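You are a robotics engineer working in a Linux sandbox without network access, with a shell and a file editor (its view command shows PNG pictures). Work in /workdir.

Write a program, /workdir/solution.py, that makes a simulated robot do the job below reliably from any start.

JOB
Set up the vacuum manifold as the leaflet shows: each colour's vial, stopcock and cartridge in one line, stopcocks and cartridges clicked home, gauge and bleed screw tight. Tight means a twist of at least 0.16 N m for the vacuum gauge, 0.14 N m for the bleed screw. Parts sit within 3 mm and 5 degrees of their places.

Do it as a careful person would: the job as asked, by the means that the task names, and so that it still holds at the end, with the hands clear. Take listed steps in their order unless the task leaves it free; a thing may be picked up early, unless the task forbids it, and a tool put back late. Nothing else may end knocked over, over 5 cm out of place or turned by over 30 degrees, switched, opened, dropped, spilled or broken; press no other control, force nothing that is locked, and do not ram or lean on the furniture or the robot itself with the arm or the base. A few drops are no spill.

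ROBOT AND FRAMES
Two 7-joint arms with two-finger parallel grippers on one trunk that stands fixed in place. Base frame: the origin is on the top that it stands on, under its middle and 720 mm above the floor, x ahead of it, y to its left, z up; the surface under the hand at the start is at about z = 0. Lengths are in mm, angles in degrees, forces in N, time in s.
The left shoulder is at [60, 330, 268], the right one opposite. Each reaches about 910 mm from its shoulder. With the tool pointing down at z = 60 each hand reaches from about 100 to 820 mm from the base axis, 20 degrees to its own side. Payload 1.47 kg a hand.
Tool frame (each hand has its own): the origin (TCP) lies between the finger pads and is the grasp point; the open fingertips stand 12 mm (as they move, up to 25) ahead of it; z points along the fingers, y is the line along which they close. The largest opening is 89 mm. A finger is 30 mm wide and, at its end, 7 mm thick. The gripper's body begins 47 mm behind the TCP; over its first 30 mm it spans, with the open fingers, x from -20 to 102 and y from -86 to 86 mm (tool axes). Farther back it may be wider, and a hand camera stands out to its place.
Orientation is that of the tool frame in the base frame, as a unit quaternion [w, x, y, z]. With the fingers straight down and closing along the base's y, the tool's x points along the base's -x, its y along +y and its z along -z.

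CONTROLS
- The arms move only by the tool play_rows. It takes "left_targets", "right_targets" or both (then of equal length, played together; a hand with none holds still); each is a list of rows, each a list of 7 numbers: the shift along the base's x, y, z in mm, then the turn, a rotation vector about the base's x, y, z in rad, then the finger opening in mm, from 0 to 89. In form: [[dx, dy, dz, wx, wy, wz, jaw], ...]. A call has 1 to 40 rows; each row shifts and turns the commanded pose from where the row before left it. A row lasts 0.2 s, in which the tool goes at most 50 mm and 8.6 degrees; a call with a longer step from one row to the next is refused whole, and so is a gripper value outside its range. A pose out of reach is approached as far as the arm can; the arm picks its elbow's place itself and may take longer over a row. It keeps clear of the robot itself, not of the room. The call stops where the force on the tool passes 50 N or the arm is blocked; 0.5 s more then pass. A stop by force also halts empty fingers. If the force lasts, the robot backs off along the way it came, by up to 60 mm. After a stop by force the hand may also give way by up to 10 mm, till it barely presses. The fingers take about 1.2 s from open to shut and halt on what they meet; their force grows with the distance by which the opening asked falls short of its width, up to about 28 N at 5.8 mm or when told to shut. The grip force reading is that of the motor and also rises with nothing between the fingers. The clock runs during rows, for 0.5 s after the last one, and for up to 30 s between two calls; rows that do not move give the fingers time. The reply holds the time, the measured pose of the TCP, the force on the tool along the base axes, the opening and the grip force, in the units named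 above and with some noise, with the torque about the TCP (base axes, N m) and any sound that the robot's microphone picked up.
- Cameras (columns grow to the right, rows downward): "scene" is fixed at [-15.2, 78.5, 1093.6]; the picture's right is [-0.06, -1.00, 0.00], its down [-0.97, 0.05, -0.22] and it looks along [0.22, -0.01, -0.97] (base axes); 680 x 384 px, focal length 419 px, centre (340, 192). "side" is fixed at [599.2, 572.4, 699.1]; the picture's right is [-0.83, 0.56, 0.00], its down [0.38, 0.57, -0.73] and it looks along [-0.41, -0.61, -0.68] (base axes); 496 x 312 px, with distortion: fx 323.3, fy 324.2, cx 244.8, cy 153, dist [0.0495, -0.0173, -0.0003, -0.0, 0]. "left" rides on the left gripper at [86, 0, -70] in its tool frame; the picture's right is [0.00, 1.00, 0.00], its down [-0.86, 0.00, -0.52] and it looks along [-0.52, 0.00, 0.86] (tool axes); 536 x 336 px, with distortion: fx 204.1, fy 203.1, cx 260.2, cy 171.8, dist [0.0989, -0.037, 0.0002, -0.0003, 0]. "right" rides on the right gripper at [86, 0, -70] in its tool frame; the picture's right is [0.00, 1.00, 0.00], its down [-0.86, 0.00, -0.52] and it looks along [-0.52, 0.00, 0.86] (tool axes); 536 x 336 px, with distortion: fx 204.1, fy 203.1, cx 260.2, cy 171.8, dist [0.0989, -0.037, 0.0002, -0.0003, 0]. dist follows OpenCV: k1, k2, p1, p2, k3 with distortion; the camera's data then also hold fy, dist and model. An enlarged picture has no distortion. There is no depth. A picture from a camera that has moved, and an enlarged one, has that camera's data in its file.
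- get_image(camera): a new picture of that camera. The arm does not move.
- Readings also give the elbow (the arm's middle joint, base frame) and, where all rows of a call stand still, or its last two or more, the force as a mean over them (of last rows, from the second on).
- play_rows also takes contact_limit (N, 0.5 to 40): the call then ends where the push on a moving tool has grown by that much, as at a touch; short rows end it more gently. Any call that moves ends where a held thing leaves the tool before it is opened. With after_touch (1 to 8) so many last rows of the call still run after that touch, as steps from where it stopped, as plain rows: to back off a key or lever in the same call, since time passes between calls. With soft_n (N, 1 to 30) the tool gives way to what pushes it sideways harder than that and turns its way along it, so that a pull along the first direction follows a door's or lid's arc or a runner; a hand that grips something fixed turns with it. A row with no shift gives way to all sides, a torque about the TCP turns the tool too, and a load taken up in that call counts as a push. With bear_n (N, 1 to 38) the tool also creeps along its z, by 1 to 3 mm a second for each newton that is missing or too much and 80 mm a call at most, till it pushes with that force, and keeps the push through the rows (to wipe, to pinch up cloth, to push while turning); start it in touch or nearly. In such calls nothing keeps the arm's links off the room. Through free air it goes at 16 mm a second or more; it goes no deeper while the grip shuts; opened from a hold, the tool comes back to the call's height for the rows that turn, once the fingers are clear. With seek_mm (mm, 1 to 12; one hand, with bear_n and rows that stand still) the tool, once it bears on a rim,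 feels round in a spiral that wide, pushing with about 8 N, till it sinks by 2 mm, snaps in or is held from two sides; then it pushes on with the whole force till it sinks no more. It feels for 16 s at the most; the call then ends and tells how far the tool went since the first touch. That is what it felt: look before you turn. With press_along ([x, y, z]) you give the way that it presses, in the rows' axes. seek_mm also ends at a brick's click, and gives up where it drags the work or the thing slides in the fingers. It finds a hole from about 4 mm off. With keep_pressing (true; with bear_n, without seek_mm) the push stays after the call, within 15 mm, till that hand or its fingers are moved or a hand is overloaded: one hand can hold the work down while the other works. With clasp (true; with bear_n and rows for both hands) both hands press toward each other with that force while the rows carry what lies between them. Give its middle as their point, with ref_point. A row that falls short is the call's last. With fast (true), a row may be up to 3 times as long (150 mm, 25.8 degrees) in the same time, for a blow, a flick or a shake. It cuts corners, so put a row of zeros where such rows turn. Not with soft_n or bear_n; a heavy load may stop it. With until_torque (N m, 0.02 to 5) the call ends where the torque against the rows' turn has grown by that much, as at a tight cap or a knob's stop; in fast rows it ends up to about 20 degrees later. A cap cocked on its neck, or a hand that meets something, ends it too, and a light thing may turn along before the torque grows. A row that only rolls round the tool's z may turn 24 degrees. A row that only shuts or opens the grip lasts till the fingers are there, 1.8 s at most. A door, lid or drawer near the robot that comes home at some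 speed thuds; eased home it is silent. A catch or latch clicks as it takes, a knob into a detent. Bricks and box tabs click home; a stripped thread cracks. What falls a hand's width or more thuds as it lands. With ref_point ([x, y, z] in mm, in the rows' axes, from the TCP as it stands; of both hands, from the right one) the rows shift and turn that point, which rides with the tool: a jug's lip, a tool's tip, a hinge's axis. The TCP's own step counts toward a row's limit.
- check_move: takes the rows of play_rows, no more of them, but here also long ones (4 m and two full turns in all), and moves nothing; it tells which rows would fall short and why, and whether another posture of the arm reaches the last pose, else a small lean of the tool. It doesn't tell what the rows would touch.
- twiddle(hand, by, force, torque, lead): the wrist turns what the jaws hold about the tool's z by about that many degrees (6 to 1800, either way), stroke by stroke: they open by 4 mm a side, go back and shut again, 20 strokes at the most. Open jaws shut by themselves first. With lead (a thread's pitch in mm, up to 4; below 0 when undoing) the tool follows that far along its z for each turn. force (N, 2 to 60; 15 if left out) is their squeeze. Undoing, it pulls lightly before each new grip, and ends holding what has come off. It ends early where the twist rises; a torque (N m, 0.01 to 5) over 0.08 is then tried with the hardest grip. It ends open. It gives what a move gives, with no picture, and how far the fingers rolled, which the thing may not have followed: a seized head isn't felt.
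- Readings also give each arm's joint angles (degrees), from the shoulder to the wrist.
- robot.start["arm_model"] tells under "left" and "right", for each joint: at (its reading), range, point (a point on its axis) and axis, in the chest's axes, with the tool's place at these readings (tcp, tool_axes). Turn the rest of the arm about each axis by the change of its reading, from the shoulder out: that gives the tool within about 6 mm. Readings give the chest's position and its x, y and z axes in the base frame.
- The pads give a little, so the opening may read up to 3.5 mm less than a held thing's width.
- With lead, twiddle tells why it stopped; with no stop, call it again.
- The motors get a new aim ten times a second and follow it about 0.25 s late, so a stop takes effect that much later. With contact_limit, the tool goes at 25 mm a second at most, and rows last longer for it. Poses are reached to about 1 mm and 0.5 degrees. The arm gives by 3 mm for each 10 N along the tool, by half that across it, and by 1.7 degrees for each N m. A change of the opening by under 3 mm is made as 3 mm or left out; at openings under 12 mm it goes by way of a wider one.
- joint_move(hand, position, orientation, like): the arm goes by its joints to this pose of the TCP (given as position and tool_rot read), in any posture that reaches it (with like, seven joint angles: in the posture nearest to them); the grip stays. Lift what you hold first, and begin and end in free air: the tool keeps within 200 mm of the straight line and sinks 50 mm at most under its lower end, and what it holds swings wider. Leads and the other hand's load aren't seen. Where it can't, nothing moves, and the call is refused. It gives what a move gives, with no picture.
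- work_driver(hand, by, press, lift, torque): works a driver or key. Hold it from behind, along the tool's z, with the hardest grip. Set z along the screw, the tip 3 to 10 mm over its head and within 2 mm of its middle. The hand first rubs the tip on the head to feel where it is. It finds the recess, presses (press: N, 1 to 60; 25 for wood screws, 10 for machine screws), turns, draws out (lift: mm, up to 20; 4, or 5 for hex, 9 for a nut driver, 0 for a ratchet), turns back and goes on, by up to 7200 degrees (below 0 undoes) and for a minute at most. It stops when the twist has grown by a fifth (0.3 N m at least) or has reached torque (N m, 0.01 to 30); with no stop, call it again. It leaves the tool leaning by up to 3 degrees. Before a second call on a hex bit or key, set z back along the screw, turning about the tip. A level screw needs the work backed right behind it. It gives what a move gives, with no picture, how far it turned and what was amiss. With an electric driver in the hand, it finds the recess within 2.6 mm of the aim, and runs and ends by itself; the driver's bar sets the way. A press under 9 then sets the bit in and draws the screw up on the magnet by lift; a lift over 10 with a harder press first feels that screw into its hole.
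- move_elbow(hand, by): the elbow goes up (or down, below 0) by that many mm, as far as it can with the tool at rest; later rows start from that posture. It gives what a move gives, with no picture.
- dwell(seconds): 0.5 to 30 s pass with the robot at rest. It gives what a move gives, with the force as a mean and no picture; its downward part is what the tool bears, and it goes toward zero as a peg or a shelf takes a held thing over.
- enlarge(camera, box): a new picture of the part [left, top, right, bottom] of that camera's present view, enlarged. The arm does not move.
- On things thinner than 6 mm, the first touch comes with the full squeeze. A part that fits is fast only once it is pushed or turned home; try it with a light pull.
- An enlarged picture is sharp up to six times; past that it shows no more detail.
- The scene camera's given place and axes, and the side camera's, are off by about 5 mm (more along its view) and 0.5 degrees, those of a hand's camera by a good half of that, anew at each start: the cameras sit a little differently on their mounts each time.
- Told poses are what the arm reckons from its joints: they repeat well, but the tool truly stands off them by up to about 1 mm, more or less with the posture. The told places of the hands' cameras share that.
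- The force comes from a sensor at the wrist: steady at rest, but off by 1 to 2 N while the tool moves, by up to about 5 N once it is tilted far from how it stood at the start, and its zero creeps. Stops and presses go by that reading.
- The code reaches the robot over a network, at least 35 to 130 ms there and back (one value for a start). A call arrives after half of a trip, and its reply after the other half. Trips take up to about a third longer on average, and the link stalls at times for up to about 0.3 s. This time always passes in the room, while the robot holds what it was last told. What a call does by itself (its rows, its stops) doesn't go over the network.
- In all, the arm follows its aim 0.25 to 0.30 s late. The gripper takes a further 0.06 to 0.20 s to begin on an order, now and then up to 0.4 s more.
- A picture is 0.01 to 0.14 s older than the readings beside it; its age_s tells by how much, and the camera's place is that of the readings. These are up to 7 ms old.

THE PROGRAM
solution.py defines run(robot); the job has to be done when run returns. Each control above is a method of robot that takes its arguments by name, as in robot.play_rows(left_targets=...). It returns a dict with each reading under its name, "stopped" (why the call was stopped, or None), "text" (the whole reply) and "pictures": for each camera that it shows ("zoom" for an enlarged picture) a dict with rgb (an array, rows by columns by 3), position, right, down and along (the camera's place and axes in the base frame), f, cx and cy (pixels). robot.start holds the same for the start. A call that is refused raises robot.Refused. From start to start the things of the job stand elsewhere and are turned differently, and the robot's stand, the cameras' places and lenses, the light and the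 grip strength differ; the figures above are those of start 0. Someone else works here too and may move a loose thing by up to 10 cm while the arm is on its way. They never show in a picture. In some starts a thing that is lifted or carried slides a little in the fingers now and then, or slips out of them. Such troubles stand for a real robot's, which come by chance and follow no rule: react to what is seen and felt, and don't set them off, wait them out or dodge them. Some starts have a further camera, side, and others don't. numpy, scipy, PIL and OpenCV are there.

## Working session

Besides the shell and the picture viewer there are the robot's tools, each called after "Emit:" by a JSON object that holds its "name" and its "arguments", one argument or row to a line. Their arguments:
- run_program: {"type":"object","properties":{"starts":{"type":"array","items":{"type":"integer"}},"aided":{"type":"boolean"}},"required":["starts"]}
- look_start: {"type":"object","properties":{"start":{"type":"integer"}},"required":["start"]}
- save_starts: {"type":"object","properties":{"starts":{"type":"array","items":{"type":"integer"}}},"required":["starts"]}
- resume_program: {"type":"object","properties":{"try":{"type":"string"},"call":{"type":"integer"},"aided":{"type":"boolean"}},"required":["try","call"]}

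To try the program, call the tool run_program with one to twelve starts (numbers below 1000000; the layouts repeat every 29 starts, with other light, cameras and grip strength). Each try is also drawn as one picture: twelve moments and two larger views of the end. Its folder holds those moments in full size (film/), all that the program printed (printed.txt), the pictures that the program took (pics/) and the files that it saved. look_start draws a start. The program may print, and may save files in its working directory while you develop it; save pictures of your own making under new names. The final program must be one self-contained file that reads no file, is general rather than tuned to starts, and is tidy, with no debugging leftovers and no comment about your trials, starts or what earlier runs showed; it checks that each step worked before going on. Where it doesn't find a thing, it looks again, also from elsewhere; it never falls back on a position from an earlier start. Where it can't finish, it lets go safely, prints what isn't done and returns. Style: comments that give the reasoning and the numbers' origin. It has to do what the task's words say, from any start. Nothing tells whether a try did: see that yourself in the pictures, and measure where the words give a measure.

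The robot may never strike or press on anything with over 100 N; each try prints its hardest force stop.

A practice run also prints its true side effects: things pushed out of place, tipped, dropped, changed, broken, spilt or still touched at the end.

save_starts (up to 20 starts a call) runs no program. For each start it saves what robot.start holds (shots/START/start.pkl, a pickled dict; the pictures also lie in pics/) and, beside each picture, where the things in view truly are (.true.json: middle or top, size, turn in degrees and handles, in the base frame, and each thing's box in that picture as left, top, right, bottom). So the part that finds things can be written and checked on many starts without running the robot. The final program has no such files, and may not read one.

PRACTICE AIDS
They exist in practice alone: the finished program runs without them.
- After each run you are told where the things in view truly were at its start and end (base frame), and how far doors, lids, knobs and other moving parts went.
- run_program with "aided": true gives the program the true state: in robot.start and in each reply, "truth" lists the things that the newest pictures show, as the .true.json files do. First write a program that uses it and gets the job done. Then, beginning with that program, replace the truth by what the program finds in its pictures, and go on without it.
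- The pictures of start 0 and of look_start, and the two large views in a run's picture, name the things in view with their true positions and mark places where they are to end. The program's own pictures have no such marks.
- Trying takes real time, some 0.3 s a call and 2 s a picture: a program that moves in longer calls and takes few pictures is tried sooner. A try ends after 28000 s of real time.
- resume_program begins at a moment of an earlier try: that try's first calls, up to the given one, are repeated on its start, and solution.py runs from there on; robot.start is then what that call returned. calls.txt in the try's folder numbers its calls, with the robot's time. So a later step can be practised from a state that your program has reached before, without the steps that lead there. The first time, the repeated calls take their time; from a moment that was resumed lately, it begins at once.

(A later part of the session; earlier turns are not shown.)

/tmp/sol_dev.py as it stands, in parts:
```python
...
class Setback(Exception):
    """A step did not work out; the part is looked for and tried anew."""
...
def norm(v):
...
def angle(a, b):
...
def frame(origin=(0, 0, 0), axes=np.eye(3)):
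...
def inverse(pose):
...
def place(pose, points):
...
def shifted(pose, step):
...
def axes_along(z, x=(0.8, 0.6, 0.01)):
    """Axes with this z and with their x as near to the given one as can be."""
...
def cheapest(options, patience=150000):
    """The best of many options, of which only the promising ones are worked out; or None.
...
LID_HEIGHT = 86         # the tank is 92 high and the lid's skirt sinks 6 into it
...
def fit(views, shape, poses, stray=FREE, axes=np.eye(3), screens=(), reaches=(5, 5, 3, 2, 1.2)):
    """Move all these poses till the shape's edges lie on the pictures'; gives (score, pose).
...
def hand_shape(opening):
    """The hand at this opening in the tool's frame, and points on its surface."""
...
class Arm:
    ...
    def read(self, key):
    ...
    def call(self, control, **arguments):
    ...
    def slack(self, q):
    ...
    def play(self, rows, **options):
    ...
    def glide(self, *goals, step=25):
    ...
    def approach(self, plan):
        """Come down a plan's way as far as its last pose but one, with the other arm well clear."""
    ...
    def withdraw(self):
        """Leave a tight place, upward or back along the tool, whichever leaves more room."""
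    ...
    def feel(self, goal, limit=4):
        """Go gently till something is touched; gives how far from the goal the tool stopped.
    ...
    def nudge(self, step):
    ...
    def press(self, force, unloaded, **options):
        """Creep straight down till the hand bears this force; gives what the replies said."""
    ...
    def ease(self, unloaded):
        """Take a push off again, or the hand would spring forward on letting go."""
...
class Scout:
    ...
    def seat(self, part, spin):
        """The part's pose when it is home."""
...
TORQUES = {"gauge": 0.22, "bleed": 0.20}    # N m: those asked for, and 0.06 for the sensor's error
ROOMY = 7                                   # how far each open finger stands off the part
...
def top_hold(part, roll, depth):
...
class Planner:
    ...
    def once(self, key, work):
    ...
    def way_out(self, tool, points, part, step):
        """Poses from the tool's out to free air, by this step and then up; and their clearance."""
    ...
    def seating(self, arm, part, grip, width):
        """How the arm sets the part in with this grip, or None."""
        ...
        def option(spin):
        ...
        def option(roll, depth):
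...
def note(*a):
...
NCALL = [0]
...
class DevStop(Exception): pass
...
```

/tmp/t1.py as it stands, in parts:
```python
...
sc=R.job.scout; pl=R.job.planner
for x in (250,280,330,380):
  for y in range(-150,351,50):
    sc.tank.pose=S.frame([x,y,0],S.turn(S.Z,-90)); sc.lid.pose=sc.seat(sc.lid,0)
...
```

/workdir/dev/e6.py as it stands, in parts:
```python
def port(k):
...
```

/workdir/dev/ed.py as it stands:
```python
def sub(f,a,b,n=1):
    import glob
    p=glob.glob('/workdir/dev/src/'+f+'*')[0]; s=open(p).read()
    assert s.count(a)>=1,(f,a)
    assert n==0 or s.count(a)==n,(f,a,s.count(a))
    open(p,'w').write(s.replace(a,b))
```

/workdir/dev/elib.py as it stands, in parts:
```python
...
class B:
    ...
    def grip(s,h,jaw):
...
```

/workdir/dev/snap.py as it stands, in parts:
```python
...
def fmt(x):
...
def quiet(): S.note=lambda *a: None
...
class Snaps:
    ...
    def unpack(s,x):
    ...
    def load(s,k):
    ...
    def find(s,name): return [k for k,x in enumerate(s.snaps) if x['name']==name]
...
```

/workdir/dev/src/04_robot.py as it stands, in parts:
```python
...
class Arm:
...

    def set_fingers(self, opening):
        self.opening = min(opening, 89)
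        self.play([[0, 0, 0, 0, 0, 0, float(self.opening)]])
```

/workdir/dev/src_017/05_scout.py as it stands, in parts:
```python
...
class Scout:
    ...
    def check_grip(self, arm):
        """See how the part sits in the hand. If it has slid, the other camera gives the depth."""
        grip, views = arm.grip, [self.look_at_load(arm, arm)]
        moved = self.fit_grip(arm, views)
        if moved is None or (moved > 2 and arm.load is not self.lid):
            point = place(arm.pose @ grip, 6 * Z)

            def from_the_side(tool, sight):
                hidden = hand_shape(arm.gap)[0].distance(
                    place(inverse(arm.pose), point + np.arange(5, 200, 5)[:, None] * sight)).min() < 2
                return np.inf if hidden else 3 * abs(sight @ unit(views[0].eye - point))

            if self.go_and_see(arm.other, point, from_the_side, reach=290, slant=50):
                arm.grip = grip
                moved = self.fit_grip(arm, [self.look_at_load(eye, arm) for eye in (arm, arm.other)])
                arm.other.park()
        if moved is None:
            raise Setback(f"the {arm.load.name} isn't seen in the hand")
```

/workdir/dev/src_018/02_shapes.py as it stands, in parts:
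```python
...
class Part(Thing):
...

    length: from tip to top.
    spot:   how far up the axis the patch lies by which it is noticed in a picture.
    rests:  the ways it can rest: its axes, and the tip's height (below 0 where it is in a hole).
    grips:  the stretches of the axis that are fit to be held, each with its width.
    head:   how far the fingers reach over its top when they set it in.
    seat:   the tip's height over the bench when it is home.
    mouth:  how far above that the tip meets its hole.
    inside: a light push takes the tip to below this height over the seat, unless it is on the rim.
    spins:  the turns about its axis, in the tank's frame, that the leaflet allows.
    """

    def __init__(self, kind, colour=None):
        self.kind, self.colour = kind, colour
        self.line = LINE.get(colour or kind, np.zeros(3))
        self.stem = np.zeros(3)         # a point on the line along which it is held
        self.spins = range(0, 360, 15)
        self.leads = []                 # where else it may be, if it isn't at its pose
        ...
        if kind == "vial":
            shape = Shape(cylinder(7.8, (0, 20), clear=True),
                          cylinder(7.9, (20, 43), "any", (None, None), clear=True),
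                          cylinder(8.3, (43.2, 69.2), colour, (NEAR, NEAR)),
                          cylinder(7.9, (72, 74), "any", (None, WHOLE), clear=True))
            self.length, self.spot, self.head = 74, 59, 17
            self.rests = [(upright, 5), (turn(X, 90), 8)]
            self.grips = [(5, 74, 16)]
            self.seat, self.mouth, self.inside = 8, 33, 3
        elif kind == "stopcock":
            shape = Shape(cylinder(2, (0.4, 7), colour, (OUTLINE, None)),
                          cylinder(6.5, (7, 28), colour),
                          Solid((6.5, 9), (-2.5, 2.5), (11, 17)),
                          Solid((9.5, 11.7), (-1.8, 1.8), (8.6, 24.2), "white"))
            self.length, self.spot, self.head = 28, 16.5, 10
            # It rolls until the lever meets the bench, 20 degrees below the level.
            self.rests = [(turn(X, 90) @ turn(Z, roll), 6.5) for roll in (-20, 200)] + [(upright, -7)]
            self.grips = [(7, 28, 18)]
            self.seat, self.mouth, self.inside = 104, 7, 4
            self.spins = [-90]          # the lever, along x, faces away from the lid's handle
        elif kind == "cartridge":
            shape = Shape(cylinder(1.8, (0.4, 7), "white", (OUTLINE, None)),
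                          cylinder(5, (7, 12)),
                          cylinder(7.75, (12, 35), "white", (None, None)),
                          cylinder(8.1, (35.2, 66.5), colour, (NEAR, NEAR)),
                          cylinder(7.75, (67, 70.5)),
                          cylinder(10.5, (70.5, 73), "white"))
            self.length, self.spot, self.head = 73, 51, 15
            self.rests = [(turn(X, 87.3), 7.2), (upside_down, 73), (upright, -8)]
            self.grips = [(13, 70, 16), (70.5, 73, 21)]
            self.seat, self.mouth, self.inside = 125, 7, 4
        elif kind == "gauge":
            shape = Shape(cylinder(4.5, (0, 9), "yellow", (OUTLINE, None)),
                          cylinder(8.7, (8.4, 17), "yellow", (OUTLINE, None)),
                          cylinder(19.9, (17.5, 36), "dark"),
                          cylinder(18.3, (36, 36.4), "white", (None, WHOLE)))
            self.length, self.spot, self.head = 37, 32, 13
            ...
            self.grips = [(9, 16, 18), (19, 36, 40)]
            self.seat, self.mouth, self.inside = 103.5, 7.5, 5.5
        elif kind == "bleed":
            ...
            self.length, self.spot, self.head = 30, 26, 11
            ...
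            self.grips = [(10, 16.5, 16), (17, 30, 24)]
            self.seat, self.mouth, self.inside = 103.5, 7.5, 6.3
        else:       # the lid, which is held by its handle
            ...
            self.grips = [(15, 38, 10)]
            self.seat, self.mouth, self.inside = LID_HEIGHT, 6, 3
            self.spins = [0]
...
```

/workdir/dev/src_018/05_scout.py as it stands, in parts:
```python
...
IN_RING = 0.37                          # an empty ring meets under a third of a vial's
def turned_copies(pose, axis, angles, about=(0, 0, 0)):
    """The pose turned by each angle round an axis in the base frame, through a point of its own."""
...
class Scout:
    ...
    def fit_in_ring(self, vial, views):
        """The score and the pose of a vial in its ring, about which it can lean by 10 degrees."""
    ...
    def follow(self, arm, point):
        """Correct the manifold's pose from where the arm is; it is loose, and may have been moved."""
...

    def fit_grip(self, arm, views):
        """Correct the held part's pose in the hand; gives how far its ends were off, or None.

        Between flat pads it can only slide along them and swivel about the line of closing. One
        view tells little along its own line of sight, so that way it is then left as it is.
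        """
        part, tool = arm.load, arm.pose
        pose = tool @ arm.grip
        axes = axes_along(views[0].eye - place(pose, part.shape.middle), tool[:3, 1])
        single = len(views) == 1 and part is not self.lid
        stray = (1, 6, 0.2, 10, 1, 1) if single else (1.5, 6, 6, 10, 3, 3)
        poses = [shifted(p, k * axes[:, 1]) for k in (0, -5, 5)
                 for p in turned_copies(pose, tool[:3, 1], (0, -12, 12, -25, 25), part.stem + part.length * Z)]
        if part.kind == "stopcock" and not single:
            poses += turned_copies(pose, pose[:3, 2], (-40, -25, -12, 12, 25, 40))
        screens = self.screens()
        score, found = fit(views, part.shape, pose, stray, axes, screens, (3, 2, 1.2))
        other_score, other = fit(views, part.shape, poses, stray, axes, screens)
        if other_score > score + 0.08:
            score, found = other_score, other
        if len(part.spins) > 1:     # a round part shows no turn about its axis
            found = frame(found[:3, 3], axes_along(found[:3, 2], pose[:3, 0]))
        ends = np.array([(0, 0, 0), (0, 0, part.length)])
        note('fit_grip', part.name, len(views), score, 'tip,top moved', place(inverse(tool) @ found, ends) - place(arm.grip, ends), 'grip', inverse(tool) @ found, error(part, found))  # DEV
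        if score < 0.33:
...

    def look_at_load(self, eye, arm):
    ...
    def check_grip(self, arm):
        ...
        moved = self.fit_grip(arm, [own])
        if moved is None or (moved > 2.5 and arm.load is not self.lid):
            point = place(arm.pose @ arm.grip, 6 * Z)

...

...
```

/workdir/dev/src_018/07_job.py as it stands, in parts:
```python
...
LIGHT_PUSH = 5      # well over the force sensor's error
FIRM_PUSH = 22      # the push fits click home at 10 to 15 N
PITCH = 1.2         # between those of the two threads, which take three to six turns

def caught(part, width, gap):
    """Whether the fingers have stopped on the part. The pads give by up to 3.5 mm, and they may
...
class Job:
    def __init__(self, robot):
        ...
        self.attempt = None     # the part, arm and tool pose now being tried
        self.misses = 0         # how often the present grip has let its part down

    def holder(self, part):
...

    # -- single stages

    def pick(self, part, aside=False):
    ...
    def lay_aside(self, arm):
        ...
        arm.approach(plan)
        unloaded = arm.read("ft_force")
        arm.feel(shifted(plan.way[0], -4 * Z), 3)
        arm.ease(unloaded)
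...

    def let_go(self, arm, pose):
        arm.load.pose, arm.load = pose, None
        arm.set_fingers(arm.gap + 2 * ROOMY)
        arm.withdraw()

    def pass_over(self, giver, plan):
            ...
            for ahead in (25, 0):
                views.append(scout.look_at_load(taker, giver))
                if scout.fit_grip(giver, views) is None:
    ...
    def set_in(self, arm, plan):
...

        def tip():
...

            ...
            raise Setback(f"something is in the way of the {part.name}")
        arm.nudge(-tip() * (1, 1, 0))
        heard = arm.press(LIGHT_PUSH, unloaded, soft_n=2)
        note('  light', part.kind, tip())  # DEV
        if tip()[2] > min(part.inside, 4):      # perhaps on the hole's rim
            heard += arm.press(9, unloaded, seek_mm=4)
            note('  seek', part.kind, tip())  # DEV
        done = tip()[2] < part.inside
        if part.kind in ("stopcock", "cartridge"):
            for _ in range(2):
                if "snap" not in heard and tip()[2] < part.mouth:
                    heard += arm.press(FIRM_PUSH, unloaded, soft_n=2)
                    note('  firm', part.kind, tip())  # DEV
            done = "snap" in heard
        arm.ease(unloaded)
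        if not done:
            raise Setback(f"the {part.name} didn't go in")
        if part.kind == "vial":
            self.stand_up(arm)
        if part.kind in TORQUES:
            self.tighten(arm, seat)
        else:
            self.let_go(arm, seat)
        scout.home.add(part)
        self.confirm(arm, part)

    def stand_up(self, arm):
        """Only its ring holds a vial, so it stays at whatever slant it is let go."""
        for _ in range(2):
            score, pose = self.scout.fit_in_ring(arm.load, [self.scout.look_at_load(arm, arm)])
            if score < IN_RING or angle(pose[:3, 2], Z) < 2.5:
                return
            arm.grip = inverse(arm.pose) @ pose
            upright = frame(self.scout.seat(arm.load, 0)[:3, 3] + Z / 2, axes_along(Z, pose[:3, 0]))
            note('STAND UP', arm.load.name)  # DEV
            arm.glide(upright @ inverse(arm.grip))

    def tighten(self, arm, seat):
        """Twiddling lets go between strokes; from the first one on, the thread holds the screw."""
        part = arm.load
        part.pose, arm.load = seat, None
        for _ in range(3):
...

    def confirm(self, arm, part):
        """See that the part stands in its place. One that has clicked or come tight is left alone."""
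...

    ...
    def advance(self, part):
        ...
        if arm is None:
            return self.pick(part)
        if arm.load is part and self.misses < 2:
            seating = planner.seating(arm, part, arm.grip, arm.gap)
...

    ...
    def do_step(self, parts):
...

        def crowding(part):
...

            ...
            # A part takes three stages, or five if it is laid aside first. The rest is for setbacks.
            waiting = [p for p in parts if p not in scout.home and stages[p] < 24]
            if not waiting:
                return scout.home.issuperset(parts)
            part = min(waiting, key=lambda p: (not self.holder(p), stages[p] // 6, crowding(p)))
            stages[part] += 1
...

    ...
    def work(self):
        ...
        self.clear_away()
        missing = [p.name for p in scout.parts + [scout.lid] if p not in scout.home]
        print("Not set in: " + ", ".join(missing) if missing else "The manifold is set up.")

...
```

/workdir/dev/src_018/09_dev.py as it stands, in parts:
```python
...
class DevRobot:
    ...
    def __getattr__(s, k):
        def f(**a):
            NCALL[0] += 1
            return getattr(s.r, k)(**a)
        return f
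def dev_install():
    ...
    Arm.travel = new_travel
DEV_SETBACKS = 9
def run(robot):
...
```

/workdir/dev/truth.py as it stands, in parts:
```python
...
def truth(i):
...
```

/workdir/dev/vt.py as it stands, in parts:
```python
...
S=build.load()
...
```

```bash
cd /workdir && grep -h "^SET .*stopcock" runs/018_*/log.txt | cut -c1-140; cat > /tmp/t2.py <<'EOF'
import sys; sys.path.insert(0,'/workdir/dev')
from snap import *
quiet()
R=Snaps('018_start59'); ims=[]
for k in (87,88):
    f,a,kw=R.load(k)
    for v in a[1][-2:]:
        ims.append(cv2.resize(np.clip(v.rgb,0,255).astype(np.uint8)[...,::-1],(640,400)))
cv2.imwrite('/workdir/view/a.png',np.vstack([np.hstack(ims[:2]),np.hstack(ims[2:4])]))
EOF
python /tmp/t2.py
```

```text
SET red stopcock left [[322.4, 272.9, 147.9] z[0.0, 0.001, -1.0] x[-0.0, -1.0, -0.0]] cost 0.0
SET green stopcock right [[320.6, 190.0, 147.6] z[0.0, -0.005, -1.0] x[0.0, -1.0, 0.0]] cost 0.0
SET yellow stopcock right [[320.7, 231.4, 147.7] z[-0.0, 0.0, -1.0] x[0.0, -1.0, -0.0]] cost 0.0
SET blue stopcock right [[320.7, 147.1, 147.7] z[0.0, -0.007, -1.0] x[0.0, -1.0, 0.01]] cost 0.0
SET red stopcock left [[323.5, 273.2, 151.5] z[-0.0, 0.002, -1.0] x[0.01, -1.0, -0.0]] cost 0.0
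SET green stopcock left [[320.9, 190.3, 147.8] z[0.0, -0.003, -1.0] x[0.0, -1.0, 0.0]] cost 0.0
SET yellow stopcock right [[320.3, 232.5, 147.9] z[-0.0, 0.001, -1.0] x[0.01, -1.0, -0.0]] cost 0.01
SET blue stopcock left [[324.4, 148.5, 147.5] z[0.001, -0.0, -1.0] x[-1.0, 0.0, -0.0]] cost 0.0
SET yellow stopcock left [[321.1, 31.6, 148.1] z[-0.0, 0.004, -1.0] x[0.0, -1.0, -0.0]] cost 0.0
SET green stopcock right [[320.6, -12.0, 147.4] z[0.0, -0.004, -1.0] x[0.01, -1.0, 0.0]] cost 0.0
SET blue stopcock left [[320.1, -52.8, 150.9] z[0.0, -0.0, -1.0] x[0.01, -1.0, 0.0]] cost 0.0
SET red stopcock left [[319.5, 72.1, 149.1] z[0.0, -0.002, -1.0] x[0.01, -1.0, 0.0]] cost 0.01
SET yellow stopcock left [[319.8, -19.9, 147.6] z[-0.0, 0.005, -1.0] x[0.01, -1.0, -0.0]] cost 0.09
SET yellow stopcock left [[319.8, -19.9, 147.6] z[-0.0, 0.005, -1.0] x[0.01, -1.0, -0.0]] cost 1.59
SET red stopcock right [[322.2, 170.5, 147.1] z[0.0, 0.001, -1.0] x[-0.0, -1.0, -0.0]] cost 0.0
SET green stopcock left [[321.2, 89.6, 149.9] z[0.0, -0.004, -1.0] x[0.0, -1.0, 0.0]] cost 0.0
SET blue stopcock left [[321.7, 48.3, 147.7] z[-0.0, -0.005, -1.0] x[-0.01, -1.0, 0.0]] cost 0.01
SET yellow stopcock left [[321.6, 132.3, 151.1] z[0.0, 0.001, -1.0] x[-0.0, -1.0, -0.0]] cost 0.0
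SET red stopcock left [[321.5, 73.0, 147.0] z[-0.0, 0.002, -1.0] x[0.0, -1.0, -0.0]] cost 0.0
SET blue stopcock right [[321.8, -53.0, 147.7] z[0.0, -0.004, -1.0] x[0.0, -1.0, 0.0]] cost 0.0
SET green stopcock right [[324.4, -10.5, 146.7] z[0.001, 0.0, -1.0] x[-1.0, -0.0, -0.0]] cost 0.0
SET yellow stopcock left [[321.2, 29.8, 146.8] z[0.0, 0.003, -1.0] x[-0.01, -1.0, -0.0]] cost 0.0
```

View /workdir/view/a.png

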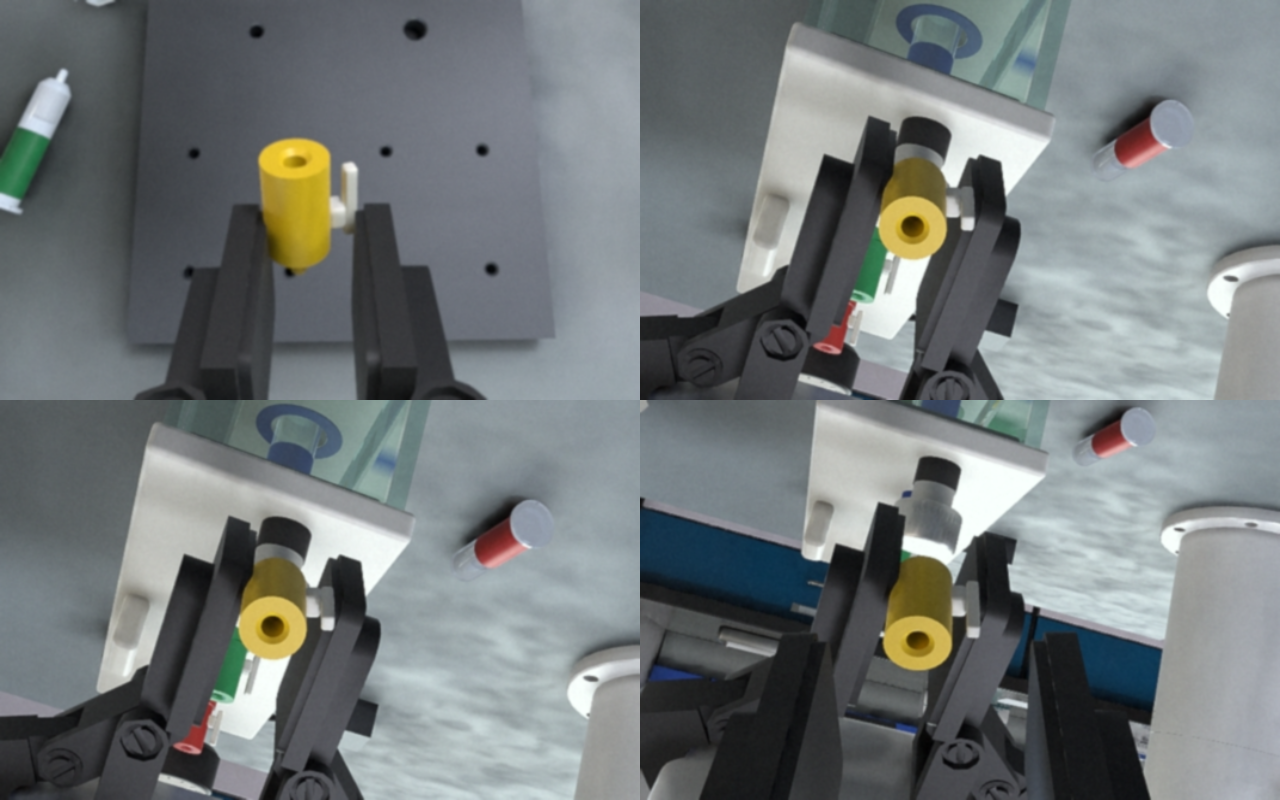

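```bash
cd /workdir && cat > /tmp/p3.py <<'EOF'
import sys; sys.path.insert(0,'/workdir/dev')
from ed import sub
sub('06','''        points = hand_shape(width + 2 * ROOMY)[1]
        rise = max''','''        rise = max''')
sub('06','''        def option(spin):
            tool = self.scout.seat(part, spin) @ inverse(grip)
''','''        def option(spin, margin):
            yield 0.2 * (ROOMY - margin)
            tool = self.scout.seat(part, spin) @ inverse(grip)
''')
sub('06','''            way, gap = self.way_out(tool, points, part, rise * Z)
            if gap < 1.5:
                return None
''','''            way, gap = self.way_out(tool, hand_shape(width + 2 * margin)[1], part, rise * Z)
            if gap < 1.2:
                return None
''')
sub('06','''            return SimpleNamespace(spin=spin, way=way, posture=q[0])

        return cheapest(option(start + spin) for spin in part.spins)
''','''            return SimpleNamespace(spin=spin, way=way, posture=q[0], margin=max(margin, 1.8))

        # Beside the gauge the fingers have just the room to come off the part.
        return cheapest(option(start + spin, margin) for spin in part.spins for margin in (ROOMY, 0))
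''')
sub('06','''            seating = self.once((taker, part, roll * (len(part.spins) == 1)),
                                lambda''','''            seating = self.once((taker, part, depth), lambda''')
sub('06','''(taker, part, depth), lambda: self''','''(taker, part, depth), lambda: self''')
EOF
python /tmp/p3.py && python dev/build.py && sed -i 's/for x in (250,280,330,380)/for x in (280,330)/; s/range(-150,351,50)/range(-110,351,40)/' /tmp/t1.py && python /tmp/t1.py; grep -h "^calib" runs/015*/log.txt runs/018*/log.txt | sed 's/.*\[\[/[[/' | cut -c1-80
```

```text
280 -110 [[2.7, 2.7], [0.0, 0.0], [0.0, 0.0], [0.0, 0.1]]
280 -70 [[2.7, 2.7], [0.2, 0.0], [0.0, 0.0], [0.0, 0.0]]
280 -30 [[2.7, 2.7], [0.0, 0.0], [None, 0.0], [0.0, 0.0]]
280 10 [[2.7, 2.7], [0.0, 0.0], [0.0, 0.0], [None, 0.0]]
280 50 [[2.7, 2.7], [0.0, 0.0], [0.0, 0.0], [0.0, 0.0]]
280 90 [[2.7, 2.7], [0.0, 0.0], [0.0, 0.0], [0.0, 0.0]]
280 130 [[2.8, 2.7], [0.0, 0.0], [0.0, 0.0], [0.0, 0.6]]
280 170 [[3.2, None], [0.2, 0.0], [0.0, 0.0], [0.0, 0.0]]
280 210 [[3.6, None], [0.5, None], [0.2, 0.0], [0.0, 0.0]]
280 250 [[None, None], [0.9, None], [0.5, None], [0.1, 0.0]]
280 290 [[None, None], [None, None], [0.9, None], [0.5, None]]
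280 330 [[3.6, None], [None, None], [None, None], [0.9, None]]
330 -110 [[3.2, 2.7], [0.0, 0.0], [0.0, 0.0], [0.0, 0.0]]
330 -70 [[2.7, 2.7], [0.0, 0.0], [0.0, 0.0], [0.0, 0.0]]
330 -30 [[2.7, 2.7], [0.0, 0.0], [0.0, 0.0], [0.0, 0.0]]
330 10 [[2.7, 2.7], [0.0, 0.0], [0.0, 0.0], [0.0, 0.0]]
330 50 [[2.7, 2.7], [0.0, 0.0], [0.0, 0.1], [0.0, 0.0]]
330 90 [[2.7, 2.7], [0.0, 0.0], [0.0, 0.0], [0.0, 0.2]]
330 130 [[2.7, 2.7], [0.0, 0.0], [0.0, 0.0], [0.0, 0.0]]
330 170 [[2.7, 2.7], [0.0, 0.0], [0.0, 0.0], [0.0, 0.0]]
330 210 [[2.9, 2.7], [0.0, 0.0], [0.0, 0.0], [0.0, 0.0]]
330 250 [[3.2, None], [0.2, 0.0], [0.0, 0.0], [0.0, 0.0]]
330 290 [[3.0, None], [0.5, 0.0], [0.2, 0.0], [0.0, 0.0]]
330 330 [[2.8, None], [0.3, None], [0.5, 0.0], [0.2, 0.0]]
[[329.4, -40.1, 0.0] z[-0.0, -0.0, 1.0] x[-0.0, -1.0, -0.0]] [0.2, -0.09, -0.03,
[[280.0, -90.4, -0.0] z[-0.0, -0.0, 1.0] x[-0.0, -1.0, -0.0]] [0.02, -0.34, 0.2,
[[330.2, 309.7, -0.0] z[-0.0, 0.0, 1.0] x[-0.0, -1.0, 0.0]] [0.21, 0.19, -0.11, 
[[330.5, 209.9, -0.0] z[-0.0, -0.0, 1.0] x[-0.0, -1.0, -0.0]] [0.4, -0.24, -0.19
[[330.1, -39.7, 0.0] z[-0.0, -0.0, 1.0] x[-0.0, -1.0, -0.0]] [0.14, -0.21, 0.03,
[[330.4, 109.7, -0.0] z[-0.0, -0.0, 1.0] x[-0.0, -1.0, -0.0]] [0.31, 0.29, -0.24
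[[279.8, 10.4, 0.0] z[0.0, -0.0, 1.0] x[0.0, -1.0, -0.0]] [-0.19, -0.4, 0.23, -0
[[329.9, 209.0, -0.0] z[-0.0, 0.0, 1.0] x[-0.0, -1.0, 0.0]] [-0.24, -0.17, 0.06,
[[329.4, 60.9, 0.0] z[0.0, -0.0, 1.0] x[0.0, -1.0, -0.0]] [-0.27, -0.61, 0.26, 0
[[330.2, 109.7, -0.0] z[-0.0, -0.0, 1.0] x[-0.0, -1.0, -0.0]] [0.21, -0.58, 0.05
[[279.9, 60.1, -0.0] z[-0.0, 0.0, 1.0] x[-0.0, -1.0, 0.0]] [0.05, -0.12, -0.04, 
[[329.7, 209.9, 0.0] z[-0.0, -0.0, 1.0] x[-0.0, -1.0, -0.0]] [-0.25, -0.14, 0.05
[[330.0, 210.3, -0.0] z[-0.0, -0.0, 1.0] x[0.0, -1.0, -0.0]] [-0.14, -0.27, 0.01
[[329.7, 10.2, 0.0] z[-0.0, 0.0, 1.0] x[0.0, -1.0, 0.0]] [0.13, -0.56, 0.2, 0.3,
[[329.9, -39.4, 0.0] z[0.0, -0.0, 1.0] x[-0.0, -1.0, -0.0]] [0.32, 0.03, -0.17, 
[[329.6, 110.0, -0.0] z[-0.0, 0.0, 1.0] x[-0.0, -1.0, 0.0]] [-0.23, -0.44, 0.16,
[[330.2, 109.7, 0.0] z[-0.0, -0.0, 1.0] x[-0.0, -1.0, -0.0]] [-0.16, -0.22, 0.07
[[330.5, 9.5, 0.0] z[-0.0, -0.0, 1.0] x[-0.0, -1.0, -0.0]] [0.19, -0.03, -0.1, 0
```

```bash
cd /workdir && cat > /tmp/p4.py <<'EOF'
import sys; sys.path.insert(0,'/workdir/dev')
from ed import sub
p='/workdir/dev/src/07_job.py'; s=open(p).read()
a=s.index('        arm.nudge(-tip() * (1, 1, 0))'); b=s.index('    def confirm(')
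s=s[:a]+'''        arm.nudge(-tip() * (1, 1, 0))
        heard = arm.press(LIGHT_PUSH, unloaded, soft_n=2)
        note('  light', part.kind, tip())  # DEV

        def entered():
            # A screw sinks so little that its height leaves doubt; but the thread takes hold of it.
            return arm.pull_back(unloaded) if part.kind in TORQUES else tip()[2] < part.inside

        done = entered()
        if not done:        # it may be on the hole's rim
            heard += arm.press(9, unloaded, seek_mm=4)
            note('  seek', part.kind, tip())  # DEV
            done = entered()
        if part.kind == "stopcock" and "snap" not in heard:
            arm.ease(unloaded)
            self.aim_lever(arm, seat)
        if part.kind in ("stopcock", "cartridge"):
            for _ in range(2):
                if "snap" not in heard and tip()[2] < part.mouth:
                    heard += arm.press(FIRM_PUSH, unloaded, soft_n=2)
                    note('  firm', part.kind, tip())  # DEV
            done = "snap" in heard
        if done and part.kind in TORQUES:
            arm.press(LIGHT_PUSH, unloaded, soft_n=2)
            self.slack.add(part)
        arm.ease(unloaded)
        if not done:
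            raise Setback(f"the {part.name} didn't go in")
        if part.kind == "vial":
            self.stand_up(arm)
        scout.home.add(part)
        self.let_go(arm, seat, plan.margin)
        self.confirm(arm, part)

    def aim_lever(self, arm, seat):
        """A stopcock clicks home at any turn, and it may have turned while it found its port."""
        for _ in range(3):
            self.scout.fit_grip(arm, [self.scout.look_at_load(arm, arm)])
            lever = seat[:3, :3].T @ (arm.pose @ arm.grip)[:3, 0]
            off = np.degrees(np.arctan2(lever[1], lever[0]))
            note('  lever', off)  # DEV
            if abs(off) < 1.5:
                return
            arm.glide(*turned_copies(arm.pose, Z, [-off], arm.grip[:3, 3]))

    def stand_up(self, arm):
        """Only its ring holds a vial, so it stays at whatever slant it is let go."""
        for _ in range(2):
            score, pose = self.scout.fit_in_ring(arm.load, [self.scout.look_at_load(arm, arm)])
            if score < IN_RING or angle(pose[:3, 2], Z) < 2.5:
                return
            arm.grip = inverse(arm.pose) @ pose
            upright = frame(self.scout.seat(arm.load, 0)[:3, 3] + Z / 2, axes_along(Z, pose[:3, 0]))
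            note('STAND UP', arm.load.name)  # DEV
            arm.glide(upright @ inverse(arm.grip))

    def tighten(self, part):
        """Turn a screw in by a good three turns at most, from a fresh grip that is deep and central."""
        scout, held = self.scout, top_hold(part, 90, part.head)
        plans = [(self.planner.seating(arm, part, held.grip, held.width), arm) for arm in self.arms]
        plans = [(plan.cost + norm(arm.pose[:3, 3] - part.middle) / 500, plan, arm) for plan, arm in plans if plan]
        if not plans:
            raise Setback(f"neither hand can get at the {part.name}")
        _, plan, arm = min(plans, key=lambda p: p[0])
        note('TIGHTEN', part.name, arm.name, plan.way[0], 'cost', plan.cost)  # DEV
        self.attempt = part, arm, plan.way[0]
        arm.set_fingers(held.width + 2 * ROOMY)
        arm.approach(plan)
        scout.follow(arm, part.middle)
        tool = scout.seat(part, plan.spin) @ inverse(held.grip)
        arm.glide(shifted(tool, plan.way[1][:3, 3] - plan.way[0][:3, 3]))
        if arm.feel(tool) > 3:
            raise Setback(f"the fingers met something on their way to the {part.name}")
        arm.set_fingers(0)
        if not caught(part, held.width, arm.gap):
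            arm.set_fingers(held.width + 2 * ROOMY)
            raise Setback(f"the fingers didn't get the {part.name} right")
        reply = arm.call("twiddle", hand=arm.name, by=1200, force=15, torque=TORQUES[part.kind], lead=PITCH)
        arm.opening = arm.gap
        if "rose to the torque" in reply["text"]:
            self.slack.remove(part)
        arm.withdraw()

'''+s[b:]
open(p,'w').write(s)
sub('07','PITCH = 1.2         # between those of the two threads, which take three to six turns','PITCH = 0.9         # about that of both threads, which take three to six turns')
sub('07','''        self.misses = 0         # how often''','''        self.slack = set()      # the screws that are in their ports but not yet tight
        self.misses = 0         # how often''')
sub('07','''    def let_go(self, arm, pose):
        arm.load.pose, arm.load = pose, None
        arm.set_fingers(arm.gap + 2 * ROOMY)''','''    def let_go(self, arm, pose, margin=ROOMY):
        arm.load.pose, arm.load = pose, None
        arm.set_fingers(arm.gap + 2 * margin)''')
sub('07','''            return self.pick(part)
        if arm.load is part''','''            return self.tighten(part) if part in self.slack else self.pick(part)
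        if arm.load is part''')
sub('07','''            waiting = [p for p in parts if p not in scout.home and stages[p] < 24]
            if not waiting:
                return scout.home.issuperset(parts)
            part = min(waiting, key=lambda p: (not self.holder(p), stages[p] // 6, crowding(p)))''','''            waiting = [p for p in self.undone(parts) if stages[p] < 24]
            if not waiting:
                return not self.undone(parts)
            part = min(waiting, key=lambda p: (not self.holder(p), stages[p] // 6, p not in self.slack, crowding(p)))''')
sub('07','''    # -- single stages
''','''    def undone(self, parts):
        return [p for p in parts if p not in self.scout.home or p in self.slack]

    # -- single stages
''')
sub('07','''        missing = [p.name for p in scout.parts + [scout.lid] if p not in scout.home]
        print("Not set in: " + ''','''        missing = [p.name for p in self.undone(scout.parts + [scout.lid])]
        print("Not done: " + ''')
sub('07','''                views.append(scout.look_at_load(taker, giver))''','''                views.insert(0, scout.look_at_load(taker, giver))''')
sub('02','''    inside: a light push takes the tip to below this height over the seat, unless it is on the rim.
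''','')
sub('02','self.seat, self.mouth, self.inside = 8, 33, 3','self.seat, self.mouth = 8, 33')
sub('02','self.seat, self.mouth, self.inside = 104, 7, 4','self.seat, self.mouth = 104, 7')
sub('02','self.seat, self.mouth, self.inside = 125, 7, 4','self.seat, self.mouth = 125, 7')
sub('02','self.seat, self.mouth, self.inside = 103.5, 7.5, 5.5','self.seat, self.mouth = 103.5, 7.5')
sub('02','self.seat, self.mouth, self.inside = 103.5, 7.5, 6.3','self.seat, self.mouth = 103.5, 7.5')
sub('02','self.seat, self.mouth, self.inside = LID_HEIGHT, 6, 3','self.seat, self.mouth = LID_HEIGHT, 6')
sub('07','tip()[2] < part.inside','tip()[2] < min(part.mouth - 3, 4)')
sub('04','''    def set_fingers(self, opening):''','''    def pull_back(self, unloaded):
        """Rise by about 2 mm; says whether what the hand holds is caught in something.

        The lid weighs 2.7 N, so a screw that lifts one end of it drags the hand down by over 1.3 N.
        """
        self.ease(unloaded)
        start, still = self.pose[2, 3], [0, 0, 0, 0, 0, 0, float(self.opening)]
        for _ in range(8):
            self.play([[0, 0, 1, *still[3:]]] + 3 * [still])
            if (self.read("ft_force") - unloaded)[2] < -0.9:
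                return True
            if self.pose[2, 3] - start > 2:
                break
        return False

    def set_fingers(self, opening):''')
sub('07','''        unloaded = arm.read("ft_force")
        if arm.feel(shifted(tool, (part.mouth''','''        arm.call("dwell", seconds=0.5)
        unloaded = arm.read("ft_force")
        if arm.feel(shifted(tool, (part.mouth''')
p='/workdir/dev/src/05_scout.py'; s=open(p).read()
a=s.index('    def fit_grip('); b=s.index('        if len(part.spins) > 1:     # a round part shows')
s=s[:a]+'''    def fit_grip(self, arm, views):
        """Correct the held part's pose in the hand; gives how far its ends were off, or None.

        Between flat pads it can only slide along them and swivel about the line of closing. One
        view tells little along its own line of sight, so that way it is then left as it is.
        """
        part, tool = arm.load, arm.pose
        pose = tool @ arm.grip
        axes = axes_along(views[0].eye - place(pose, part.shape.middle), tool[:3, 1])
        single = len(views) == 1 and part is not self.lid
        stray = np.array((1, 6, 0.2, 10, 1, 1) if single else (1.5, 6, 6, 10, 3, 3))
        poses = [shifted(p, k * axes[:, 1]) for k in (0, -5, 5)
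                 for p in turned_copies(pose, tool[:3, 1], (0, -12, 12, -25, 25), part.stem + part.length * Z)]
        screens = self.screens()
        score, found = fit(views, part.shape, pose, stray * (1, 1, 1, 0.3, 1, 1), axes, screens, (3, 2, 1.2))
        other_score, other = fit(views, part.shape, poses, stray, axes, screens)
        if other_score > score + 0.08:
            score, found = other_score, other
        if len(views) > 1:      # the two arms' errors differ, so the hand that is to act has the last word
            found = fit(views[:1], part.shape, found, (2, 2, 0.2, 1, 1, 1), axes, screens, (3, 2, 1.2))[1]
        if part.kind == "stopcock":     # it may also have rolled, which only its lever shows
            found = fit(views, part.shape, turned_copies(found, found[:3, 2], sorted(range(-60, 61, 6), key=abs)),
                        (0.3, 0.3, 0.3, 0.5, 0.5, 10), found[:3, :3], screens, (1.2, 1.2))[1]
'''+s[b:]
open(p,'w').write(s)
sub('05','moved > 2.5 and arm.load','moved > 2 and arm.load')
sub('09','DEV_SETBACKS = 9','DEV_SETBACKS = 12\nDEV_CALLS = 1300')
sub('09','''            NCALL[0] += 1
''','''            NCALL[0] += 1
            if NCALL[0] > DEV_CALLS: raise DevStop()
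''')
EOF
python /tmp/p4.py && python dev/build.py && cat dev/evals.py
```

```text
"""evals.py func kinds runs... : redo snapshots with the current source, print errors vs truth"""
import os; os.environ['OMP_NUM_THREADS']='1'
from snap import *
from multiprocessing import Pool
def one(d):
    R=Snaps(d); out=[]
    for k in R.find(FUNC):
        a=R.snaps[k]['args'][0]
        w=R.snaps[k]['world']
        t=R.unpack(w['arms'][a[1]=='right'][0]) if FUNC=='fit_grip' else R.unpack(a)
        if KINDS!='all' and getattr(t,'kind',t.name) not in KINDS.split(','): continue
        f,args,kw=R.load(k); logs=[]; S.note=lambda *x: logs.append(x)
        r=f(*args,**kw)
        tr=R.truth.get('manifold tank' if t.name=='tank' else t.name)
        pose=args[0].pose@args[0].grip if FUNC=='fit_grip' else (r if FUNC in('locate','find_line') else t.pose)
        sc=[round(float(x),2) for l in logs[-1:] for x in l if isinstance(x,(float,np.floating))][:2]
        e=None if pose is None or tr is None else S.place(pose,t.shape.middle)-tr['centre']
        out.append((R.start,k,t.name,len(args[1]),sc,None if isinstance(r,np.ndarray) else fmt(r),e,None if e is None else (round(float(S.angle(pose[:3,2],S.Z)),1),tr['tilt'])))
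    return out
FUNC,KINDS=sys.argv[1:3]
if __name__=='__main__':
    ds=[d.split('/')[-1] for p in sys.argv[3:] if p!='-q' for d in sorted(glob.glob('/workdir/runs/'+p))]
    rows=sum(Pool(2).map(one,ds),[])
    for r in rows:
        bad=r[6] is None or S.norm(r[6])>2 or abs(r[7][0]-r[7][1])>2.5
        if bad or '-q' not in sys.argv: print(*[fmt(x) if not isinstance(x,np.ndarray) else x.round(1) for x in r],'<<<' if bad else '')
    es=np.array([r[6] for r in rows if r[6] is not None]); print(len(rows),'median |e|',np.median(S.norm(es)).round(2),'90%',np.percentile(S.norm(es),90).round(2),'scores',np.percentile([r[4][0] for r in rows if r[4]],(0,10,50)).round(2))
```

```bash
cd /workdir && cat > /tmp/t3.py <<'EOF'
import os; os.environ['OMP_NUM_THREADS']='1'
import sys; sys.path.insert(0,'/workdir/dev')
from snap import *
from multiprocessing import Pool
quiet()
def one(d):
    R=Snaps(d); out=[]
    for k in R.find('fit_grip'):
        a=R.snaps[k]['args'][0]; w=R.snaps[k]['world']
        t=R.unpack(w['arms'][a[1]=='right'][0])
        if t.kind!='stopcock': continue
        f,args,kw=R.load(k); arm=args[0]
        if len(args[1])>1 and d.startswith('018'): args[1].reverse()
        g0=arm.grip.copy(); r=f(*args,**kw); pose=arm.pose@arm.grip; tr=R.truth.get(t.name)
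        if tr is None: continue
        e=S.place(pose,t.shape.middle)-tr['centre']
        s=f"{R.start}@{k} {t.name} n{len(args[1])} moved {fmt(r)} e {e.round(1)} tilt {S.angle(pose[:3,2],S.Z):.1f}/{tr['tilt']} lever {fmt(g0[:3,0])}->{fmt(arm.grip[:3,0])}"
        if tr['tilt']<12: s+=' YAWERR %.1f (true %s)'%((np.degrees(np.arctan2(pose[1,0],pose[0,0]))-tr['yaw']-270+180)%360-180,tr['yaw'])
        out.append(s)
    return out
if __name__=='__main__':
    for o in Pool(2).imap(one,[d.split('/')[-1] for d in sorted(glob.glob('/workdir/runs/'+sys.argv[1]))]): 
        for l in o:
            if len(sys.argv)<3 or 'YAW' in l: print(l)
EOF
python /tmp/t3.py '018*' yaw; python dev/evals.py fit_grip vial,gauge,bleed,lid '018*' -q
```

```text
59@68 red stopcock n1 moved 0.6 e [-0.6 -0.1  0.6] tilt 1.1/1 lever [0.0, 1.0, -0.0]->[0.29, 0.96, 0.01] YAWERR 0.7 (true -74.0)
59@79 green stopcock n1 moved 0.77 e [-0.4 -0.6  0.6] tilt 1.5/0 lever [0.0, 1.0, 0.0]->[-0.01, 1.0, 0.0] YAWERR -0.8 (true -90.0)
59@91 yellow stopcock n1 moved 0.79 e [0.4 0.1 0.3] tilt 1.5/1 lever [-0.0, 1.0, 0.0]->[-0.5, 0.87, -0.02] YAWERR -28.1 (true -92.0)
59@102 blue stopcock n1 moved 0.52 e [0.6 0.9 0.3] tilt 2.0/1 lever [-0.0, 1.0, -0.0]->[-0.68, 0.74, -0.03] YAWERR -40.7 (true -92.0)
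60@76 red stopcock n1 moved 1.48 e [ 0.9 -0.3  1.7] tilt 0.9/0 lever [-0.0, 1.0, 0.0]->[-0.68, 0.74, -0.01] YAWERR -42.5 (true -90.0)
60@87 green stopcock n1 moved 1.54 e [ 0.2  1.  -0.8] tilt 0.4/2 lever [-0.0, 1.0, -0.0]->[-0.62, 0.79, -0.0] YAWERR -36.0 (true -92.0)
60@99 yellow stopcock n1 moved 0.61 e [0.1 0.4 0.6] tilt 1.6/2 lever [-0.01, 1.0, 0.0]->[-0.31, 0.95, -0.02] YAWERR -17.7 (true -90.0)
60@114 blue stopcock n1 moved 1.63 e [-1.5  0.1  0.6] tilt 1.3/1 lever [1.0, -0.0, -0.0]->[0.99, -0.1, 0.02] YAWERR 3.6 (true -88.0)
62@75 yellow stopcock n1 moved 1.54 e [0.3 0.3 0.5] tilt 1.2/2 lever [0.0, 1.0, -0.0]->[-0.65, 0.76, -0.01] YAWERR -37.3 (true -93.0)
62@86 green stopcock n1 moved 0.97 e [-0.5 -0.2 -0.1] tilt 1.2/2 lever [0.0, 1.0, 0.0]->[-0.36, 0.93, -0.01] YAWERR -15.5 (true -95.0)
62@103 blue stopcock n1 moved 0.44 e [ 0.9  2.4 -2.3] tilt 0.7/1 lever [-0.0, 1.0, -0.0]->[-0.66, 0.75, 0.0] YAWERR -36.7 (true -94.0)
62@125 red stopcock n1 moved 1.79 e [-0.2 -1.5  0.6] tilt 1.9/1 lever [-0.01, 1.0, -0.0]->[-0.17, 0.98, -0.01] YAWERR -7.2 (true -92.0)
66@82 red stopcock n1 moved 0.77 e [1.6 1.3 0.7] tilt 1.0/2 lever [0.0, 1.0, -0.0]->[-0.88, 0.48, -0.02] YAWERR -58.3 (true -93.0)
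66@93 green stopcock n1 moved 0.72 e [ 1.1  1.5 -0.9] tilt 0.7/1 lever [0.0, 1.0, 0.0]->[-0.6, 0.8, -0.01] YAWERR -32.8 (true -94.0)
66@116 blue stopcock n1 moved 0.35 e [0.5 0.6 0.1] tilt 1.0/2 lever [0.01, 1.0, 0.0]->[-0.34, 0.94, -0.02] YAWERR -18.2 (true -92.0)
66@127 yellow stopcock n1 moved 0.33 e [1.6 1.  0.2] tilt 0.5/1 lever [0.0, 1.0, -0.0]->[-0.6, 0.8, -0.01] YAWERR -37.0 (true -90.0)
67@82 red stopcock n1 moved 2.04 e [ 0.2  0.3 -1.2] tilt 0.5/2 lever [0.0, 1.0, -0.0]->[0.03, 1.0, -0.0] YAWERR 3.6 (true -92.0)
67@93 blue stopcock n1 moved 0.84 e [ 2.   0.9 -0.1] tilt 2.3/1 lever [0.0, 1.0, 0.0]->[-0.69, 0.72, -0.04] YAWERR -39.8 (true -94.0)
67@105 green stopcock n1 moved 0.62 e [-0.6 -0.3 -0.1] tilt 0.8/1 lever [1.0, 0.0, -0.0]->[1.0, 0.01, 0.01] YAWERR -0.3 (true -90.0)
67@117 yellow stopcock n1 moved 0.73 e [ 1.3  0.2 -0.5] tilt 1.2/2 lever [0.0, 1.0, -0.0]->[-0.36, 0.93, -0.01] YAWERR -19.0 (true -93.0)
58 50 vacuum gauge 1 [0.49] 5.26 [-3.1  0.4  4.5] (2.4, 0) <<<
59 57 bleed screw 1 [0.77] 2.15 [ 0.9  0.6 -0.8] (2.8, 0) <<<
62 20 green vial 1 [0.75] 4.55 [ 1.8 -0.2 -3.3] (1.4, 1) <<<
62 21 green vial 2 [0.52] 0.68 [ 1.8 -0.1 -3.5] (2.1, 1) <<<
62 60 bleed screw 1 [0.88] 3.97 [-0.1  3.1  0.6] (3.4, 1) <<<
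65 51 vacuum gauge 1 [0.63] 1.78 [-0.9  0.7  1.7] (1.3, 0) <<<
65 55 vacuum gauge 2 [0.69] 3.33 [-0.9  2.1 -1.8] (2.6, 3) <<<
66 35 green vial 1 [0.7] 3.83 [ 3.1  0.5 -3.5] (0.4, 0) <<<
66 36 green vial 2 [0.51] 0.84 [ 2.7  0.7 -2.6] (1.1, 0) <<<
61 median |e| 0.9 90% 2.9 scores [0.49 0.63 0.72]
```

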